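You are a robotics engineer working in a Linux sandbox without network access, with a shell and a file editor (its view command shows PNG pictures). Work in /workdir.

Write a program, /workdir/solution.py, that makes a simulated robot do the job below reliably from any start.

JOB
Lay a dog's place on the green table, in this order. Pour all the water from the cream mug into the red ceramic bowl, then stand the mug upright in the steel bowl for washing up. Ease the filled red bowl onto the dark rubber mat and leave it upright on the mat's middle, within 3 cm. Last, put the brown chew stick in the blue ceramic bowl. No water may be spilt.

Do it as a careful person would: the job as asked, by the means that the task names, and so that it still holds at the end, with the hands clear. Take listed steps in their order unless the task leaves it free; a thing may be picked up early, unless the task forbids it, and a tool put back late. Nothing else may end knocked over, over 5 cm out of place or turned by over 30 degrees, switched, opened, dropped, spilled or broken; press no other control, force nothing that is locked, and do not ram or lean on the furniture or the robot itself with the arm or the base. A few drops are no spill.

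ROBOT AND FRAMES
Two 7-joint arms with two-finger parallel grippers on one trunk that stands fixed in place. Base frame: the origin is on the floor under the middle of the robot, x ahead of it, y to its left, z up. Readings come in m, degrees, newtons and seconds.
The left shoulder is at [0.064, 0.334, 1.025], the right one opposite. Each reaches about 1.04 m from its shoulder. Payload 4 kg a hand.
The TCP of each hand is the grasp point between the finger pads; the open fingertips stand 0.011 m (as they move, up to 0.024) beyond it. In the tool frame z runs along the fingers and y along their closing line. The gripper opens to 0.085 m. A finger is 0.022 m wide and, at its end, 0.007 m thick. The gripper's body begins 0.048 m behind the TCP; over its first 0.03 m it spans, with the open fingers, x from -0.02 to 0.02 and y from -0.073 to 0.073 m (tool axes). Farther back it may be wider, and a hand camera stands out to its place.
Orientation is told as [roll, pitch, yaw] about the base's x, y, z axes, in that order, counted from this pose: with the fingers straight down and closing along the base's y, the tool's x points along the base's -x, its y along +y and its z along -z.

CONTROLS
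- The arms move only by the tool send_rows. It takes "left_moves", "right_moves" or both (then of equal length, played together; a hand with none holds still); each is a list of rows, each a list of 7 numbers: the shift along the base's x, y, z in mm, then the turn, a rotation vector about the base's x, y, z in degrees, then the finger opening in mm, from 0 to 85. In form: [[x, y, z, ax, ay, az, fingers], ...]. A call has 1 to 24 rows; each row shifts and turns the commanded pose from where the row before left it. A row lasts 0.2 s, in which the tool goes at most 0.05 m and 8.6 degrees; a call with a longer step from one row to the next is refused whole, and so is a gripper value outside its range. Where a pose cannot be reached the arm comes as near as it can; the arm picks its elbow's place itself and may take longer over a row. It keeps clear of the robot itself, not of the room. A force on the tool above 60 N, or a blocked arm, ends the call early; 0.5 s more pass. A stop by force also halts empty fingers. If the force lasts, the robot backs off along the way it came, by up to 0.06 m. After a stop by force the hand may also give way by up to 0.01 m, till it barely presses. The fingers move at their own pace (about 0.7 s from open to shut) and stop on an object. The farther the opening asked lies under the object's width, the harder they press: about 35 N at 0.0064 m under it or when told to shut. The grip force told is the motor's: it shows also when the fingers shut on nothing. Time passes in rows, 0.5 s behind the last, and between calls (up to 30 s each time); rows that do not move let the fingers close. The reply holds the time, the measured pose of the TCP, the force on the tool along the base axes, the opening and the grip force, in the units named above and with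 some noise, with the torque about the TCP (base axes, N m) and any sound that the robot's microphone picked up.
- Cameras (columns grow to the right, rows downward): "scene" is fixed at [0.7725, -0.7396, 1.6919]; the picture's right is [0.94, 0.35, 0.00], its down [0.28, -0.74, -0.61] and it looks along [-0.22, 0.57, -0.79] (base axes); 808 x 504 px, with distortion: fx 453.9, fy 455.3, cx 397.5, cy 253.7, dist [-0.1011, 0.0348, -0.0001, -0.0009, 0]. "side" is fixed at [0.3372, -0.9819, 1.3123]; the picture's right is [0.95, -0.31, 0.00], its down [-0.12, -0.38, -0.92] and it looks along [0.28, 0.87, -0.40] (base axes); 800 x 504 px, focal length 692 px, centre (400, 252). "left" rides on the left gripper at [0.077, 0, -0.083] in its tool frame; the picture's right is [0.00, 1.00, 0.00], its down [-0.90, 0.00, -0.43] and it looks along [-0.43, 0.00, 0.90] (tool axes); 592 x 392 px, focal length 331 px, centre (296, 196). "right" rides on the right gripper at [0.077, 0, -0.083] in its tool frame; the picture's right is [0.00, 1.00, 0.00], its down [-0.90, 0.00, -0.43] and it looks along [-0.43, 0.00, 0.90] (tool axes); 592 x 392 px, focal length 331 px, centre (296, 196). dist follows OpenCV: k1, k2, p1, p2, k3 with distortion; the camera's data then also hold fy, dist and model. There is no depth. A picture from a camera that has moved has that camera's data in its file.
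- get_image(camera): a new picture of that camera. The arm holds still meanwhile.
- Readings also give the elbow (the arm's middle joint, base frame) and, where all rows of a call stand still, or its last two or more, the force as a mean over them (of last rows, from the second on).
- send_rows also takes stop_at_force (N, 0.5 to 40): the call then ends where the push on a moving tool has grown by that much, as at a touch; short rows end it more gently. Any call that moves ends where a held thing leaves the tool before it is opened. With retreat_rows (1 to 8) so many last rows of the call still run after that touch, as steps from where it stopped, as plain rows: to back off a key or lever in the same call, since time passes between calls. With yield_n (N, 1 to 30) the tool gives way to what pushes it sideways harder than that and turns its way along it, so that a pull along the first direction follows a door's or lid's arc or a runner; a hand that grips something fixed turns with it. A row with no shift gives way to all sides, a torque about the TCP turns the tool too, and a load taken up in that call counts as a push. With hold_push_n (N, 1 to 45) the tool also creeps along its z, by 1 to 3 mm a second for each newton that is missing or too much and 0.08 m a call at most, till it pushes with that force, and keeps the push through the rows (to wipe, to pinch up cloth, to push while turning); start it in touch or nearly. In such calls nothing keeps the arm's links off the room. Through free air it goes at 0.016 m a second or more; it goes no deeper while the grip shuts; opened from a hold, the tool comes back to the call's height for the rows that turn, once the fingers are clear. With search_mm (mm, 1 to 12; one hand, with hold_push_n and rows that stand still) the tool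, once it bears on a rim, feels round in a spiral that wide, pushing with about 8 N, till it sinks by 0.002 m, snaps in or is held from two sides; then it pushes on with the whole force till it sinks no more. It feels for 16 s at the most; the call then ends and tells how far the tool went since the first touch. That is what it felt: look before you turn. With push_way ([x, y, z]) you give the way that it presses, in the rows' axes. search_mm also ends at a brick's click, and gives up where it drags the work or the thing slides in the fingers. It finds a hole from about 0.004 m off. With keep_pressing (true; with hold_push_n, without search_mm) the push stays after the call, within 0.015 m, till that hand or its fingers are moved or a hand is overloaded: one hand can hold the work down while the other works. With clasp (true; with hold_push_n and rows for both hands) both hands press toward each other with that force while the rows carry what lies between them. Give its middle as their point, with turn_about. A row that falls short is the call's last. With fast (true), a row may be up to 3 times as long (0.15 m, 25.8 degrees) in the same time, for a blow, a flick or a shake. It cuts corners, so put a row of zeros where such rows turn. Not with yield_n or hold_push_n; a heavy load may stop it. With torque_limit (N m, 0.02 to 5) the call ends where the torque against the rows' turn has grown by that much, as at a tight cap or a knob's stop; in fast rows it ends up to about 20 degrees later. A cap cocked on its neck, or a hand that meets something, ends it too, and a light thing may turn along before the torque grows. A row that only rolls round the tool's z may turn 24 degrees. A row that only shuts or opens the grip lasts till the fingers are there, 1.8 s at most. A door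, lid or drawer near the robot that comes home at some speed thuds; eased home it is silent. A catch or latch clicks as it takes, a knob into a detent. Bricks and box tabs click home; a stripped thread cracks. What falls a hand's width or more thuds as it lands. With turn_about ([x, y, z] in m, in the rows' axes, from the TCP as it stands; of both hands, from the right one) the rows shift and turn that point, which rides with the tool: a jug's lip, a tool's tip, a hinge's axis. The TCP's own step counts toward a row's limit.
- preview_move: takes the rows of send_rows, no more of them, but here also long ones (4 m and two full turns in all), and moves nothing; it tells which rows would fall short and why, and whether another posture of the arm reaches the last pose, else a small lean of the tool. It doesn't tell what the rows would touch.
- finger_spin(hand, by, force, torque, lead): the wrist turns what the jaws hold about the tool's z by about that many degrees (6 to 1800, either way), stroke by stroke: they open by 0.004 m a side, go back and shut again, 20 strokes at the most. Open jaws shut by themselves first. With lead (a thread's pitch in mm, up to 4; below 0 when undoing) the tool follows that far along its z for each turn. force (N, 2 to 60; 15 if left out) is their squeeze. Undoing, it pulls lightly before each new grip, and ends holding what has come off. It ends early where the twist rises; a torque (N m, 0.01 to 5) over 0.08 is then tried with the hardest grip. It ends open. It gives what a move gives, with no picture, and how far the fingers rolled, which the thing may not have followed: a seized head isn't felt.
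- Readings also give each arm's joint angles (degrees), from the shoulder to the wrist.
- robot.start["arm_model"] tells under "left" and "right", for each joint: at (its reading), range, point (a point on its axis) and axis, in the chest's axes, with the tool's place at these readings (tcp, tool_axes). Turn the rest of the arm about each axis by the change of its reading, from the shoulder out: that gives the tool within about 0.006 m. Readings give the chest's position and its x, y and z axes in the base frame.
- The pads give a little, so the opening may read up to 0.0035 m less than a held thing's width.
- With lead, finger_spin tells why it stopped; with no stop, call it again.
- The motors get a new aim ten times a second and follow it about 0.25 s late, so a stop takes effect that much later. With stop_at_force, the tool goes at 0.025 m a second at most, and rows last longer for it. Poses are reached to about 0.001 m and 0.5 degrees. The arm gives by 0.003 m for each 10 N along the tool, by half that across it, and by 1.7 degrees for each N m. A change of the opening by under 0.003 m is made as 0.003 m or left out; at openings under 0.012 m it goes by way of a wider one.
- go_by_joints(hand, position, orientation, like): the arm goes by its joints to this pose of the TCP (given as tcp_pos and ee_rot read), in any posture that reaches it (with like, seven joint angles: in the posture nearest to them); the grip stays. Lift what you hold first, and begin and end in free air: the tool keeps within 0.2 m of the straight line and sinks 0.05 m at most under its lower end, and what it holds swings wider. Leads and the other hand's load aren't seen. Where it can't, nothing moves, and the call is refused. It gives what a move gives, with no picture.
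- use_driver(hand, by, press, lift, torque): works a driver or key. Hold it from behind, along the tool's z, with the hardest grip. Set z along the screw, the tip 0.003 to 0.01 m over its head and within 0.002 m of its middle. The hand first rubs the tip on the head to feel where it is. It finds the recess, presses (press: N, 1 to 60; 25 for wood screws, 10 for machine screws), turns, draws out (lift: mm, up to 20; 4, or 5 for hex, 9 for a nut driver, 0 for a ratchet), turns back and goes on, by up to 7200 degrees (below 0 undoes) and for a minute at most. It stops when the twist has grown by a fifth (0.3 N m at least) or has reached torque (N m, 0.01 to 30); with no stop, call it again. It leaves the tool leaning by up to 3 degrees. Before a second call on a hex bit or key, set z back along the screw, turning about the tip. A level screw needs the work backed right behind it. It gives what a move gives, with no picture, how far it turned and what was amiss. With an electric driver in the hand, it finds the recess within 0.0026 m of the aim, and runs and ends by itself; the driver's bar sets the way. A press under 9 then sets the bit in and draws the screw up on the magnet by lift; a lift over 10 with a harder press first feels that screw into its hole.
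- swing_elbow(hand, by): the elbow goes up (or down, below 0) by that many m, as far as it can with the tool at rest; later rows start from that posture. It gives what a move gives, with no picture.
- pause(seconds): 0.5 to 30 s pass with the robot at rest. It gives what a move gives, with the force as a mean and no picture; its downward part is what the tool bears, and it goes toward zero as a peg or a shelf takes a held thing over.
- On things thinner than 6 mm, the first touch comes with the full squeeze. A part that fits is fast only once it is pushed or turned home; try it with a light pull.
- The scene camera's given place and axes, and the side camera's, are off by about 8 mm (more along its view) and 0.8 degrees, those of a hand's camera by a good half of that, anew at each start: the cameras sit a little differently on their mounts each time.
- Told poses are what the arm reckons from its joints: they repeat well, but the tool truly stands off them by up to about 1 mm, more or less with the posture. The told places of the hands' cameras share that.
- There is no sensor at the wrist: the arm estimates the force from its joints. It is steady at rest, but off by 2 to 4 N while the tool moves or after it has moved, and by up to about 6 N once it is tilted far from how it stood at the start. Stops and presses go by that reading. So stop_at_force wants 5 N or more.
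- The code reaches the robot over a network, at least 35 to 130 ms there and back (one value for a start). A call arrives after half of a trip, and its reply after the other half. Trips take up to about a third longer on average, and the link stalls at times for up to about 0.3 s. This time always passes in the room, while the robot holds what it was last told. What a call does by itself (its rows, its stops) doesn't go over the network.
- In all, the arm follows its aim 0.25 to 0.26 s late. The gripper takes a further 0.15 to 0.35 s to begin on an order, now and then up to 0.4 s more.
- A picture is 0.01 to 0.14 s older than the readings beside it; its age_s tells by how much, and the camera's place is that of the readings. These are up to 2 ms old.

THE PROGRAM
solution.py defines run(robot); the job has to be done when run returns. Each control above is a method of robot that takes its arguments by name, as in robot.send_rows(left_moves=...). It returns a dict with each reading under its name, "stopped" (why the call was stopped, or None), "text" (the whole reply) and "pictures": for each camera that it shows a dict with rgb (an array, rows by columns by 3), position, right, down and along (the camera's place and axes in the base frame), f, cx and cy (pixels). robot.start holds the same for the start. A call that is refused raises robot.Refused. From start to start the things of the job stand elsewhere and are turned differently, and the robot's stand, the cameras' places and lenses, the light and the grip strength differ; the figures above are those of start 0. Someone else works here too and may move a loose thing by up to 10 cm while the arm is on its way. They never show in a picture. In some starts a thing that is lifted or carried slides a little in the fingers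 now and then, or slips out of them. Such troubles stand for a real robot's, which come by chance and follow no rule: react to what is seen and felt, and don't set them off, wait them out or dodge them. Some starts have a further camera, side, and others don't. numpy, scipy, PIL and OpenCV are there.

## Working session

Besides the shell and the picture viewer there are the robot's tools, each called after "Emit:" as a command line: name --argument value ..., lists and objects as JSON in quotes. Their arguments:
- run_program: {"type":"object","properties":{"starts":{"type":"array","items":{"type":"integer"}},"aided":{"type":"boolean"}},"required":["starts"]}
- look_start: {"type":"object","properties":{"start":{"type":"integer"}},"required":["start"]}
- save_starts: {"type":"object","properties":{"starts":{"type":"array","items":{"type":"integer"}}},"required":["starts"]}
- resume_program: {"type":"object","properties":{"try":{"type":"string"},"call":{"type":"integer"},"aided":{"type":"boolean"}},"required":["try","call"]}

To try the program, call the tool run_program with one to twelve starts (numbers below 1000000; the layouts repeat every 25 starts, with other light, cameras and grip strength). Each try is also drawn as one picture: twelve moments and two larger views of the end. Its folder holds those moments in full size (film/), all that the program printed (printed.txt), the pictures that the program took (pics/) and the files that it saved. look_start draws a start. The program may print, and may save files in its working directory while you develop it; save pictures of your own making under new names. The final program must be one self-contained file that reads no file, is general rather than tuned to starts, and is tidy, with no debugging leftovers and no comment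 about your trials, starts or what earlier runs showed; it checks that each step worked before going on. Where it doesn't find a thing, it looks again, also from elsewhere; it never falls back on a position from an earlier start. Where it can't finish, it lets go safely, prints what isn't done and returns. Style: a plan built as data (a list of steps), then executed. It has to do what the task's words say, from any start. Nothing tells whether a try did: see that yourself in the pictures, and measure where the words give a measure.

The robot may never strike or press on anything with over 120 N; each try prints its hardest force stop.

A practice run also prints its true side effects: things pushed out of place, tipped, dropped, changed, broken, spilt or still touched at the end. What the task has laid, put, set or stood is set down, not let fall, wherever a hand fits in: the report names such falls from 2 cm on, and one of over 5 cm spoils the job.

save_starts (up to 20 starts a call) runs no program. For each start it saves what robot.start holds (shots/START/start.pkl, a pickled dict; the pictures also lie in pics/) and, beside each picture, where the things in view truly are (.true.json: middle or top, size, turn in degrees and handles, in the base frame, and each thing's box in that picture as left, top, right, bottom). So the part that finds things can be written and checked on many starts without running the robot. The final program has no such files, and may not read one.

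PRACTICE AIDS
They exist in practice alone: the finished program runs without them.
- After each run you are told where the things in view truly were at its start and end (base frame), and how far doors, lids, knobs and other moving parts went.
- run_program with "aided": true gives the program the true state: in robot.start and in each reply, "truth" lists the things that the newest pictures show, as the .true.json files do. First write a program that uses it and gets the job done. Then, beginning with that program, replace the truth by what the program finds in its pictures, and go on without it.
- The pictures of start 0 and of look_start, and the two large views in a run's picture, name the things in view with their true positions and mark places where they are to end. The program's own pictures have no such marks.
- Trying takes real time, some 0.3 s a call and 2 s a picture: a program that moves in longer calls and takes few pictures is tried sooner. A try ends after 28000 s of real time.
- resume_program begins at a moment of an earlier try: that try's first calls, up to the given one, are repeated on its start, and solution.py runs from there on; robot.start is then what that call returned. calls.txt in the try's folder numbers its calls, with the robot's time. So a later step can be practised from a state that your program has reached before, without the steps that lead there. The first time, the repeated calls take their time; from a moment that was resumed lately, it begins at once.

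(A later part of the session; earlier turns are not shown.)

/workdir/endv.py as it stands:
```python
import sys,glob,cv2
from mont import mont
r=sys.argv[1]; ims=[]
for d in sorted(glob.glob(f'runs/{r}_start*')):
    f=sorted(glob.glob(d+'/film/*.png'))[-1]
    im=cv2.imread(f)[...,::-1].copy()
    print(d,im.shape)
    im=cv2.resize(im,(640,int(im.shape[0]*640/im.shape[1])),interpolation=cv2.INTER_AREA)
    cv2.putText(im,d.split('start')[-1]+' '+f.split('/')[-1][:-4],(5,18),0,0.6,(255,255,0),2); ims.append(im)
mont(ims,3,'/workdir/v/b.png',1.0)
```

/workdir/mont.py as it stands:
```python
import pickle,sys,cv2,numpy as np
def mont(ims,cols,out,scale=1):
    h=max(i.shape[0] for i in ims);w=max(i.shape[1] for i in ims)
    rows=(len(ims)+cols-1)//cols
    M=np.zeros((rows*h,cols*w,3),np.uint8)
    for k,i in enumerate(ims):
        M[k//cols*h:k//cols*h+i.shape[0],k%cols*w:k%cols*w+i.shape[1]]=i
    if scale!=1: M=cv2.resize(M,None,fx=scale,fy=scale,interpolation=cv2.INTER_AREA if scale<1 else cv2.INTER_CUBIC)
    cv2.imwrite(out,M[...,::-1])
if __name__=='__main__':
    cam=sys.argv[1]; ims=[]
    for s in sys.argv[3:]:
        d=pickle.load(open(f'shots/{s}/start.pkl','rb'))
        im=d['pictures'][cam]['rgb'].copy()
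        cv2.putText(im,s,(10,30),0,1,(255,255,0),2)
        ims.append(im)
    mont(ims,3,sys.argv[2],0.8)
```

Emit:
run_program --starts '[80003,80106,80207,80308,80409,80512,80613,80714,80818,80920,81021,81123]'

```text
start 80003: the program ran to its end; ended at 339 s after 185 calls; force stops 0; side effects: none; picture: runs/048_start80003/film.png
truly, at the start (base frame, m): mug middle [0.482, -0.279, 0.847], turned 21.0 degrees; dog bowl middle [0.67, -0.201, 0.822], turned 180.0 degrees; dog bowl middle [0.821, 0.044, 0.824], turned 5.0 degrees; counter mat middle [0.56, 0.029, 0.801], turned -90.0 degrees; chew stick middle [0.876, -0.269, 0.807], turned 2.0 degrees; dog bowl middle [0.857, -0.144, 0.822], turned -174.0 degrees; coat mask pail handle middle [0.629, 0.224, 0.937], turned to 42.3 degrees (shut -100.0, open 100.0)
truly, at the end (base frame, m): mug middle [0.834, 0.049, 0.851], turned 21.0 degrees; dog bowl middle [0.56, 0.03, 0.824], turned -180.0 degrees; dog bowl middle [0.821, 0.044, 0.824], turned 5.0 degrees; counter mat middle [0.56, 0.029, 0.801], turned -90.0 degrees; chew stick middle [0.858, -0.143, 0.824], turned 2.0 degrees; dog bowl middle [0.857, -0.144, 0.822], turned -174.0 degrees; bath front flap middle [0.378, -0.591, 0.801], turned to -0.0 degrees (shut 0.0, open 88.0)
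truly, parts that move: coat mask pail handle turns from -100 (shut) to 100 (open) degrees: 42.3 at the start, 42.3 to 42.3 on the way, 42.3 at the end; bath front flap turns from 0 (shut) to 88 (open) degrees: -0 at the start, -0 to -0 on the way, -0 at the end; coat balm pail handle turns from -100 (shut) to 100 (open) degrees: 100 at the start, 100 to 100 on the way, 100 at the end
look over the table with the hands clear
pour the water into the red bowl
stand the mug in the steel bowl
look over the table with the hands clear
ease the red bowl onto the mat
look over the table with the hands clear
put the stick in the blue bowl
look over the table with the hands clear
the dog's place is laid

start 80106: the program ran to its end; ended at 350 s after 177 calls; force stops 0; side effects: none; picture: runs/048_start80106/film.png
truly, at the start (base frame, m): mug middle [0.5, -0.267, 0.847], turned 150.0 degrees; dog bowl middle [0.67, -0.176, 0.822], turned 180.0 degrees; dog bowl middle [0.78, 0.074, 0.824], turned 180.0 degrees; counter mat middle [0.56, 0.054, 0.801], turned -90.0 degrees; chew stick middle [0.9, -0.276, 0.807], turned -140.0 degrees; dog bowl middle [0.888, -0.134, 0.822], turned 96.0 degrees; coat mask pail handle middle [0.629, 0.249, 0.937], turned to 42.3 degrees (shut -100.0, open 100.0); bath front flap middle [0.378, -0.541, 0.801], turned to -0.0 degrees (shut 0.0, open 88.0)
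truly, at the end (base frame, m): mug middle [0.769, 0.077, 0.851], turned 153.0 degrees; dog bowl middle [0.562, 0.054, 0.824], turned 179.0 degrees; dog bowl middle [0.78, 0.074, 0.824], turned 180.0 degrees; counter mat middle [0.56, 0.054, 0.801], turned -90.0 degrees; chew stick middle [0.889, -0.133, 0.824], turned -140.0 degrees; dog bowl middle [0.888, -0.134, 0.822], turned 96.0 degrees; bath front flap middle [0.378, -0.541, 0.801], turned to -0.0 degrees (shut 0.0, open 88.0)
truly, parts that move: coat mask pail handle turns from -100 (shut) to 100 (open) degrees: 42.3 at the start, 42.3 to 42.3 on the way, 42.3 at the end; bath front flap turns from 0 (shut) to 88 (open) degrees: -0 at the start, -0 to -0 on the way, -0 at the end; coat balm pail handle turns from -100 (shut) to 100 (open) degrees: 100 at the start, 100 to 100 on the way, 100 at the end
look over the table with the hands clear
pour the water into the red bowl
stand the mug in the steel bowl
look over the table with the hands clear
ease the red bowl onto the mat
look over the table with the hands clear
put the stick in the blue bowl
look over the table with the hands clear
the dog's place is laid

start 80207: the program ran to its end; ended at 334 s after 173 calls; force stops 0; side effects: none; picture: runs/048_start80207/film.png
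truly, at the start (base frame, m): mug middle [0.441, -0.283, 0.847], turned 15.0 degrees; dog bowl middle [0.62, -0.186, 0.822], turned 180.0 degrees; dog bowl middle [0.702, 0.062, 0.824], turned -94.0 degrees; counter mat middle [0.51, 0.044, 0.801], turned -90.0 degrees; chew stick middle [0.82, -0.254, 0.807], turned -167.0 degrees; dog bowl middle [0.862, -0.127, 0.822], turned 8.0 degrees; coat mask pail handle middle [0.579, 0.239, 0.937], turned to 42.3 degrees (shut -100.0, open 100.0); coat mask pail middle [0.565, 0.274, 0.856], turned -158.0 degrees; folding grooming table middle [0.648, 0.064, 0.4], turned 180.0 degrees
truly, at the end (base frame, m): mug middle [0.714, 0.068, 0.851], turned 35.0 degrees; dog bowl middle [0.511, 0.046, 0.824], turned -175.0 degrees; dog bowl middle [0.702, 0.062, 0.824], turned -94.0 degrees; counter mat middle [0.51, 0.044, 0.801], turned -90.0 degrees; chew stick middle [0.861, -0.126, 0.824], turned -167.0 degrees; dog bowl middle [0.863, -0.127, 0.822], turned 8.0 degrees; bath front flap middle [0.328, -0.591, 0.801], turned to -0.0 degrees (shut 0.0, open 88.0)
truly, parts that move: coat mask pail handle turns from -100 (shut) to 100 (open) degrees: 42.3 at the start, 42.3 to 42.3 on the way, 42.3 at the end; bath front flap turns from 0 (shut) to 88 (open) degrees: -0 at the start, -0 to -0 on the way, -0 at the end; coat balm pail handle turns from -100 (shut) to 100 (open) degrees: 100 at the start, 100 to 100 on the way, 100 at the end
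look over the table with the hands clear
pour the water into the red bowl
stand the mug in the steel bowl
look over the table with the hands clear
ease the red bowl onto the mat
look over the table with the hands clear
put the stick in the blue bowl
look over the table with the hands clear
the dog's place is laid

start 80308: the program ran to its end; ended at 391 s after 207 calls; force stops 0; side effects: none; picture: runs/048_start80308/film.png
truly, at the start (base frame, m): mug middle [0.381, -0.231, 0.847], turned -135.0 degrees; dog bowl middle [0.542, -0.11, 0.822], turned -180.0 degrees; dog bowl middle [0.652, 0.14, 0.824], turned -180.0 degrees; counter mat middle [0.432, 0.12, 0.801], turned -90.0 degrees; chew stick middle [0.684, -0.217, 0.807], turned 126.0 degrees; dog bowl middle [0.773, -0.028, 0.822], turned 90.0 degrees; coat mask pail handle middle [0.501, 0.315, 0.937], turned to 42.3 degrees (shut -100.0, open 100.0); coat mask pail middle [0.487, 0.35, 0.856], turned -158.0 degrees
truly, at the end (base frame, m): mug middle [0.665, 0.135, 0.851], turned -24.0 degrees; dog bowl middle [0.433, 0.122, 0.824], turned -180.0 degrees; dog bowl middle [0.652, 0.14, 0.824], turned -180.0 degrees; counter mat middle [0.432, 0.12, 0.801], turned -90.0 degrees; chew stick middle [0.773, -0.028, 0.825], turned 155.0 degrees; dog bowl middle [0.773, -0.028, 0.822], turned 90.0 degrees; coat mask pail handle middle [0.501, 0.315, 0.937], turned to 42.3 degrees (shut -100.0, open 100.0); bath front flap middle [0.378, -0.591, 0.801], turned to -0.0 degrees (shut 0.0, open 88.0)
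truly, parts that move: coat mask pail handle turns from -100 (shut) to 100 (open) degrees: 42.3 at the start, 42.3 to 42.3 on the way, 42.3 at the end; bath front flap turns from 0 (shut) to 88 (open) degrees: -0 at the start, -0 to -0 on the way, -0 at the end; coat balm pail handle turns from -100 (shut) to 100 (open) degrees: 100 at the start, 100 to 100 on the way, 100 at the end
look over the table with the hands clear
pour the water into the red bowl
stand the mug in the steel bowl
look over the table with the hands clear
ease the red bowl onto the mat
look over the table with the hands clear
put the stick in the blue bowl
  setback: the stick has been moved
look over the table with the hands clear
put the stick in the blue bowl
look over the table with the hands clear
the dog's place is laid

start 80409: the program ran to its end; ended at 331 s after 176 calls; force stops 0; side effects: none; picture: runs/048_start80409/film.png
truly, at the start (base frame, m): mug middle [0.458, -0.093, 0.847], turned 148.0 degrees; dog bowl middle [0.62, -0.061, 0.822], turned 180.0 degrees; dog bowl middle [0.73, 0.189, 0.824], turned 180.0 degrees; counter mat middle [0.51, 0.169, 0.801], turned -90.0 degrees; chew stick middle [0.819, -0.149, 0.807], turned 16.0 degrees; dog bowl middle [0.8, 0.019, 0.822], turned 180.0 degrees; coat mask pail handle middle [0.579, 0.364, 0.937], turned to 42.3 degrees (shut -100.0, open 100.0); coat mask pail middle [0.565, 0.399, 0.856], turned -158.0 degrees
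truly, at the end (base frame, m): mug middle [0.723, 0.196, 0.851], turned 142.0 degrees; dog bowl middle [0.511, 0.168, 0.824], turned -179.0 degrees; dog bowl middle [0.73, 0.189, 0.824], turned 180.0 degrees; counter mat middle [0.51, 0.169, 0.801], turned -90.0 degrees; chew stick middle [0.8, 0.02, 0.824], turned 16.0 degrees; dog bowl middle [0.8, 0.019, 0.822], turned 180.0 degrees; bath front flap middle [0.328, -0.591, 0.801], turned to -0.0 degrees (shut 0.0, open 88.0); coat mask pail handle middle [0.579, 0.364, 0.937], turned to 42.3 degrees (shut -100.0, open 100.0)
truly, parts that move: coat mask pail handle turns from -100 (shut) to 100 (open) degrees: 42.3 at the start, 42.3 to 42.3 on the way, 42.3 at the end; bath front flap turns from 0 (shut) to 88 (open) degrees: -0 at the start, -0 to -0 on the way, -0 at the end; coat balm pail handle turns from -100 (shut) to 100 (open) degrees: 100 at the start, 100 to 100 on the way, 100 at the end
look over the table with the hands clear
pour the water into the red bowl
stand the mug in the steel bowl
look over the table with the hands clear
ease the red bowl onto the mat
look over the table with the hands clear
put the stick in the blue bowl
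look over the table with the hands clear
the dog's place is laid

start 80512: the program ran to its end; ended at 342 s after 178 calls; force stops 0; side effects: none; picture: runs/048_start80512/film.png
truly, at the start (base frame, m): mug middle [0.375, -0.043, 0.847], turned 179.0 degrees; dog bowl middle [0.56, -0.06, 0.822], turned 180.0 degrees; dog bowl middle [0.67, 0.19, 0.824], turned 180.0 degrees; counter mat middle [0.416, 0.159, 0.801], turned -7.0 degrees; chew stick middle [0.748, -0.145, 0.807], turned -89.0 degrees; dog bowl middle [0.74, 0.02, 0.822], turned 180.0 degrees; coat mask pail handle middle [0.519, 0.365, 0.937], turned to 42.3 degrees (shut -100.0, open 100.0); coat mask pail middle [0.505, 0.4, 0.856], turned -158.0 degrees
truly, at the end (base frame, m): mug middle [0.663, 0.178, 0.851], turned -126.0 degrees; dog bowl middle [0.414, 0.161, 0.824], turned -175.0 degrees; dog bowl middle [0.67, 0.19, 0.824], turned 180.0 degrees; counter mat middle [0.416, 0.159, 0.801], turned -7.0 degrees; chew stick middle [0.74, 0.018, 0.824], turned -89.0 degrees; dog bowl middle [0.74, 0.02, 0.822], turned 180.0 degrees; coat mask pail handle middle [0.519, 0.365, 0.937], turned to 42.3 degrees (shut -100.0, open 100.0); bath front flap middle [0.328, -0.541, 0.801], turned to -0.0 degrees (shut 0.0, open 88.0); coat mask pail middle [0.505, 0.4, 0.856], turned -158.0 degrees
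truly, parts that move: coat mask pail handle turns from -100 (shut) to 100 (open) degrees: 42.3 at the start, 42.3 to 42.3 on the way, 42.3 at the end; bath front flap turns from 0 (shut) to 88 (open) degrees: -0 at the start, -0 to -0 on the way, -0 at the end; coat balm pail handle turns from -100 (shut) to 100 (open) degrees: 100 at the start, 100 to 100 on the way, 100 at the end
look over the table with the hands clear
pour the water into the red bowl
stand the mug in the steel bowl
look over the table with the hands clear
ease the red bowl onto the mat
look over the table with the hands clear
put the stick in the blue bowl
look over the table with the hands clear
the dog's place is laid

start 80613: the program ran to its end; ended at 428 s after 206 calls; force stops 0; side effects: none; picture: runs/048_start80613/film.png
truly, at the start (base frame, m): mug middle [0.423, -0.12, 0.847], turned 176.0 degrees; dog bowl middle [0.578, -0.16, 0.822], turned 180.0 degrees; dog bowl middle [0.703, 0.083, 0.824], turned 74.0 degrees; counter mat middle [0.468, 0.07, 0.801], turned -90.0 degrees; chew stick middle [0.786, -0.283, 0.807], turned 71.0 degrees; dog bowl middle [0.743, -0.107, 0.822], turned -1.0 degrees; coat mask pail handle middle [0.537, 0.265, 0.937], turned to 42.3 degrees (shut -100.0, open 100.0); coat mask pail middle [0.523, 0.3, 0.856], turned -158.0 degrees
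truly, at the end (base frame, m): mug middle [0.698, 0.085, 0.851], turned -177.0 degrees; dog bowl middle [0.47, 0.069, 0.824], turned -175.0 degrees; dog bowl middle [0.703, 0.083, 0.824], turned 74.0 degrees; counter mat middle [0.468, 0.07, 0.801], turned -90.0 degrees; chew stick middle [0.748, -0.106, 0.824], turned 78.0 degrees; dog bowl middle [0.743, -0.107, 0.822], turned -1.0 degrees; bath front flap middle [0.378, -0.641, 0.801], turned to -0.0 degrees (shut 0.0, open 88.0); coat mask pail handle middle [0.537, 0.265, 0.937], turned to 42.3 degrees (shut -100.0, open 100.0)
truly, parts that move: coat mask pail handle turns from -100 (shut) to 100 (open) degrees: 42.3 at the start, 42.3 to 42.3 on the way, 42.3 at the end; bath front flap turns from 0 (shut) to 88 (open) degrees: -0 at the start, -0 to -0 on the way, -0 at the end; coat balm pail handle turns from -100 (shut) to 100 (open) degrees: 100 at the start, 100 to 100 on the way, 100 at the end
look over the table with the hands clear
pour the water into the red bowl
stand the mug in the steel bowl
look over the table with the hands clear
ease the red bowl onto the mat
look over the table with the hands clear
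put the stick in the blue bowl
  setback: stopped in row 5 (right hand): the held thing left the tool; the commanded pose is now the measured one
look over the table with the hands clear
put the stick in the blue bowl
look over the table with the hands clear
the dog's place is laid

start 80714: the program ran to its end; ended at 365 s after 176 calls; force stops 0; side effects: none; picture: runs/048_start80714/film.png
truly, at the start (base frame, m): mug middle [0.449, 0.062, 0.847], turned -147.0 degrees; dog bowl middle [0.62, 0.057, 0.822], turned 180.0 degrees; dog bowl middle [0.73, 0.307, 0.824], turned 180.0 degrees; counter mat middle [0.51, 0.287, 0.801], turned -90.0 degrees; chew stick middle [0.76, -0.062, 0.807], turned 40.0 degrees; dog bowl middle [0.854, 0.107, 0.822], turned 77.0 degrees
truly, at the end (base frame, m): mug middle [0.719, 0.301, 0.851], turned -152.0 degrees; dog bowl middle [0.513, 0.286, 0.824], turned -176.0 degrees; dog bowl middle [0.73, 0.307, 0.824], turned 180.0 degrees; counter mat middle [0.51, 0.287, 0.801], turned -90.0 degrees; chew stick middle [0.854, 0.108, 0.824], turned 41.0 degrees; dog bowl middle [0.854, 0.107, 0.822], turned 77.0 degrees; coat mask pail handle middle [0.579, 0.482, 0.937], turned to 42.3 degrees (shut -100.0, open 100.0); bath front flap middle [0.328, -0.541, 0.801], turned to -0.0 degrees (shut 0.0, open 88.0)
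truly, parts that move: bath front flap turns from 0 (shut) to 88 (open) degrees: -0 at the start, -0 to -0 on the way, -0 at the end; coat mask pail handle turns from -100 (shut) to 100 (open) degrees: 42.3 at the start, 42.3 to 42.3 on the way, 42.3 at the end; coat balm pail handle turns from -100 (shut) to 100 (open) degrees: 100 at the start, 100 to 100 on the way, 100 at the end
look over the table with the hands clear
pour the water into the red bowl
stand the mug in the steel bowl
look over the table with the hands clear
ease the red bowl onto the mat
look over the table with the hands clear
put the stick in the blue bowl
look over the table with the hands clear
the dog's place is laid

start 80818: the program ran to its end; ended at 301 s after 120 calls; force stops 0; side effects: none; picture: runs/048_start80818/film.png
truly, at the start (base frame, m): mug middle [0.384, -0.18, 0.847], turned 180.0 degrees; dog bowl middle [0.544, -0.246, 0.822], turned -94.0 degrees; dog bowl middle [0.682, 0.09, 0.824], turned 180.0 degrees; counter mat middle [0.462, 0.07, 0.801], turned -90.0 degrees; chew stick middle [0.659, -0.066, 0.807], turned -90.0 degrees; dog bowl middle [0.787, -0.112, 0.822], turned -108.0 degrees; coat mask pail handle middle [0.531, 0.265, 0.937], turned to 42.3 degrees (shut -100.0, open 100.0); coat mask pail middle [0.517, 0.3, 0.856], turned -158.0 degrees; folding grooming table middle [0.6, 0.09, 0.4], turned 180.0 degrees; coat balm pail handle middle [0.823, 0.254, 0.904], turned to 100.0 degrees (shut -100.0, open 100.0)
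truly, at the end (base frame, m): mug middle [0.424, -0.204, 0.847], turned 168.0 degrees; dog bowl middle [0.546, -0.247, 0.822], turned -94.0 degrees; dog bowl middle [0.682, 0.09, 0.824], turned 180.0 degrees; counter mat middle [0.462, 0.07, 0.801], turned -90.0 degrees; chew stick middle [0.659, -0.066, 0.807], turned -90.0 degrees; dog bowl middle [0.787, -0.112, 0.822], turned -108.0 degrees; bath front flap middle [0.328, -0.641, 0.801], turned to -0.0 degrees (shut 0.0, open 88.0); coat mask pail handle middle [0.531, 0.265, 0.937], turned to 42.3 degrees (shut -100.0, open 100.0)
truly, parts that move: coat mask pail handle turns from -100 (shut) to 100 (open) degrees: 42.3 at the start, 42.3 to 42.3 on the way, 42.3 at the end; coat balm pail handle turns from -100 (shut) to 100 (open) degrees: 100 at the start, 100 to 100 on the way, 100 at the end; bath front flap turns from 0 (shut) to 88 (open) degrees: -0 at the start, -0 to -0 on the way, -0 at the end
look over the table with the hands clear
pour the water into the red bowl
  setback: stopped in row 7 (left hand): the held thing left the tool; the commanded pose is now the measured one
look over the table with the hands clear
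pour the water into the red bowl
  setback: no way was found to take the mug to where it belongs
look over the table with the hands clear
pour the water into the red bowl
  setback: no way was found to take the mug to where it belongs
look over the table with the hands clear
pour the water into the red bowl
  setback: no way was found to take the mug to where it belongs
look over the table with the hands clear
pour the water into the red bowl
  setback: no way was found to take the mug to where it belongs
look over the table with the hands clear
pour the water into the red bowl
  setback: no way was found to take the mug to where it belongs
look over the table with the hands clear
pour the water into the red bowl
  setback: no way was found to take the mug to where it belongs
look over the table with the hands clear
giving up: tried 7 times to pour the water into the red bowl
not done: pour the water into the red bowl; stand the mug in the steel bowl; ease the red bowl onto the mat; put the stick in the blue bowl

start 80920: the program ran to its end; ended at 329 s after 182 calls; force stops 0; side effects: none; picture: runs/048_start80920/film.png
truly, at the start (base frame, m): mug middle [0.457, -0.168, 0.847], turned 103.0 degrees; dog bowl middle [0.616, -0.146, 0.822], turned -176.0 degrees; dog bowl middle [0.728, 0.136, 0.824], turned 81.0 degrees; counter mat middle [0.508, 0.088, 0.801], turned -85.0 degrees; chew stick middle [0.79, -0.198, 0.807], turned 178.0 degrees; dog bowl middle [0.839, -0.073, 0.822], turned -89.0 degrees; coat mask pail handle middle [0.593, 0.315, 0.937], turned to 42.3 degrees (shut -100.0, open 100.0)
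truly, at the end (base frame, m): mug middle [0.731, 0.148, 0.851], turned 87.0 degrees; dog bowl middle [0.507, 0.085, 0.824], turned -172.0 degrees; dog bowl middle [0.728, 0.136, 0.824], turned 81.0 degrees; counter mat middle [0.508, 0.088, 0.801], turned -85.0 degrees; chew stick middle [0.839, -0.071, 0.824], turned 178.0 degrees; dog bowl middle [0.838, -0.073, 0.822], turned -89.0 degrees; shampoo bottle middle [0.19, -0.675, 0.876], turned 180.0 degrees; lid middle [0.015, -0.68, 0.928], turned 180.0 degrees
truly, parts that move: coat mask pail handle turns from -100 (shut) to 100 (open) degrees: 42.3 at the start, 42.3 to 42.3 on the way, 42.3 at the end; coat balm pail handle turns from -100 (shut) to 100 (open) degrees: 100 at the start, 100 to 100 on the way, 100 at the end; bath front flap turns from 0 (shut) to 88 (open) degrees: -0 at the start, -0 to -0 on the way, -0 at the end
look over the table with the hands clear
pour the water into the red bowl
stand the mug in the steel bowl
look over the table with the hands clear
ease the red bowl onto the mat
look over the table with the hands clear
put the stick in the blue bowl
look over the table with the hands clear
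the dog's place is laid

start 81021: the program ran to its end; ended at 327 s after 194 calls; force stops 0; side effects: none; picture: runs/048_start81021/film.png
truly, at the start (base frame, m): mug middle [0.453, -0.275, 0.847], turned 84.0 degrees; dog bowl middle [0.604, -0.267, 0.822], turned 4.0 degrees; dog bowl middle [0.73, 0.019, 0.824], turned 180.0 degrees; counter mat middle [0.51, -0.001, 0.801], turned -90.0 degrees; chew stick middle [0.832, -0.303, 0.807], turned 138.0 degrees; dog bowl middle [0.8, -0.151, 0.822], turned 180.0 degrees; coat mask pail handle middle [0.579, 0.194, 0.937], turned to 42.3 degrees (shut -100.0, open 100.0); coat mask pail middle [0.565, 0.229, 0.856], turned -158.0 degrees
truly, at the end (base frame, m): mug middle [0.728, 0.031, 0.851], turned 94.0 degrees; dog bowl middle [0.508, -0.001, 0.824], turned 5.0 degrees; dog bowl middle [0.73, 0.019, 0.824], turned 180.0 degrees; counter mat middle [0.51, -0.001, 0.801], turned -90.0 degrees; chew stick middle [0.798, -0.152, 0.824], turned 153.0 degrees; dog bowl middle [0.798, -0.151, 0.822], turned -180.0 degrees; bath front flap middle [0.328, -0.641, 0.801], turned to -0.0 degrees (shut 0.0, open 88.0)
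truly, parts that move: coat mask pail handle turns from -100 (shut) to 100 (open) degrees: 42.3 at the start, 42.3 to 42.3 on the way, 42.3 at the end; bath front flap turns from 0 (shut) to 88 (open) degrees: -0 at the start, -0 to -0 on the way, -0 at the end; coat balm pail handle turns from -100 (shut) to 100 (open) degrees: 100 at the start, 100 to 100 on the way, 100 at the end
look over the table with the hands clear
pour the water into the red bowl
stand the mug in the steel bowl
look over the table with the hands clear
ease the red bowl onto the mat
look over the table with the hands clear
put the stick in the blue bowl
look over the table with the hands clear
the dog's place is laid

start 81123: the program ran to its end; ended at 353 s after 173 calls; force stops 0; side effects: none; picture: runs/048_start81123/film.png
truly, at the start (base frame, m): mug middle [0.523, -0.33, 0.847], turned -180.0 degrees; dog bowl middle [0.67, -0.212, 0.822], turned 180.0 degrees; dog bowl middle [0.78, 0.038, 0.824], turned 180.0 degrees; counter mat middle [0.56, 0.018, 0.801], turned -90.0 degrees; chew stick middle [0.883, -0.288, 0.807], turned 53.0 degrees; dog bowl middle [0.85, -0.132, 0.822], turned 180.0 degrees; coat mask pail handle middle [0.629, 0.213, 0.937], turned to 42.3 degrees (shut -100.0, open 100.0); coat mask pail middle [0.615, 0.248, 0.856], turned -158.0 degrees
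truly, at the end (base frame, m): mug middle [0.77, 0.038, 0.851], turned 174.0 degrees; dog bowl middle [0.559, 0.02, 0.824], turned -178.0 degrees; dog bowl middle [0.78, 0.038, 0.824], turned 180.0 degrees; counter mat middle [0.56, 0.018, 0.801], turned -90.0 degrees; chew stick middle [0.852, -0.133, 0.824], turned 53.0 degrees; dog bowl middle [0.85, -0.132, 0.822], turned 180.0 degrees; bath front flap middle [0.378, -0.591, 0.801], turned to -0.0 degrees (shut 0.0, open 88.0)
truly, parts that move: coat mask pail handle turns from -100 (shut) to 100 (open) degrees: 42.3 at the start, 42.3 to 42.3 on the way, 42.3 at the end; bath front flap turns from 0 (shut) to 88 (open) degrees: -0 at the start, -0 to -0 on the way, -0 at the end; coat balm pail handle turns from -100 (shut) to 100 (open) degrees: 100 at the start, 100 to 100 on the way, 100 at the end
look over the table with the hands clear
pour the water into the red bowl
stand the mug in the steel bowl
look over the table with the hands clear
ease the red bowl onto the mat
look over the table with the hands clear
put the stick in the blue bowl
look over the table with the hands clear
the dog's place is laid
```

```bash
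cd /workdir && ls && ls tries 2>/dev/null | tail -15; cmp solution.py old/final_v6.py && echo same; python3 endv.py 048; wc -l dev/*.py
```

```text
__pycache__
bl.py
build.sh
cache.py
cal.py
cand.py
clean.py
clv.py
d1.py
d2.py
d3.py
dbgnote.py
dev
e1.py
e2.py
e3.py
ed.py
endv.py
ev.py
ev2.py
ev3.py
evb.py
evb2.py
evm.py
evm2.py
fz.py
im.py
j4.py
jolt.py
lay.py
mem.py
mkbowl.py
mont.py
old
pics
pl.py
pm.py
pourpics.py
pv.py
rep20.py
rep33.py
replay.py
rob.py
rp.py
rp2.py
runs
shots
sl.py
solution.py
spoil.py
st.py
start0
summ.py
surv.py
t1.py
t2.py
t3.py
t4.py
t5.py
t6.py
t7.py
t8.py
t9.py
tabl.py
tb.py
topv.py
tr.py
up.py
v
vb.py
wet.py
wet2.py
same
runs/048_start80003 (400, 640, 3)
runs/048_start80106 (400, 640, 3)
runs/048_start80207 (400, 640, 3)
runs/048_start80308 (400, 640, 3)
runs/048_start80409 (400, 640, 3)
runs/048_start80512 (400, 640, 3)
runs/048_start80613 (400, 640, 3)
runs/048_start80714 (400, 640, 3)
runs/048_start80818 (400, 640, 3)
runs/048_start80920 (400, 640, 3)
runs/048_start81021 (400, 640, 3)
runs/048_start81123 (400, 640, 3)
    51 dev/base.py
    44 dev/devwrap.py
    21 dev/e1.py
    95 dev/e2.py
    48 dev/e3.py
    55 dev/elib.py
    25 dev/hook_bowl.py
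    20 dev/hook_drop.py
    17 dev/hook_pour.py
    31 dev/kin.py
   178 dev/p0_head.py
   529 dev/p1_see.py
   211 dev/p2_plan.py
   680 dev/p3_job.py
  2005 total
```

Emit:
save_starts --starts '[80818]'

```text
shots/80818: start.pkl, pics/000_scene.true.json, pics/000_right.true.json, pics/000_left.true.json, pics/000_side.true.json
```

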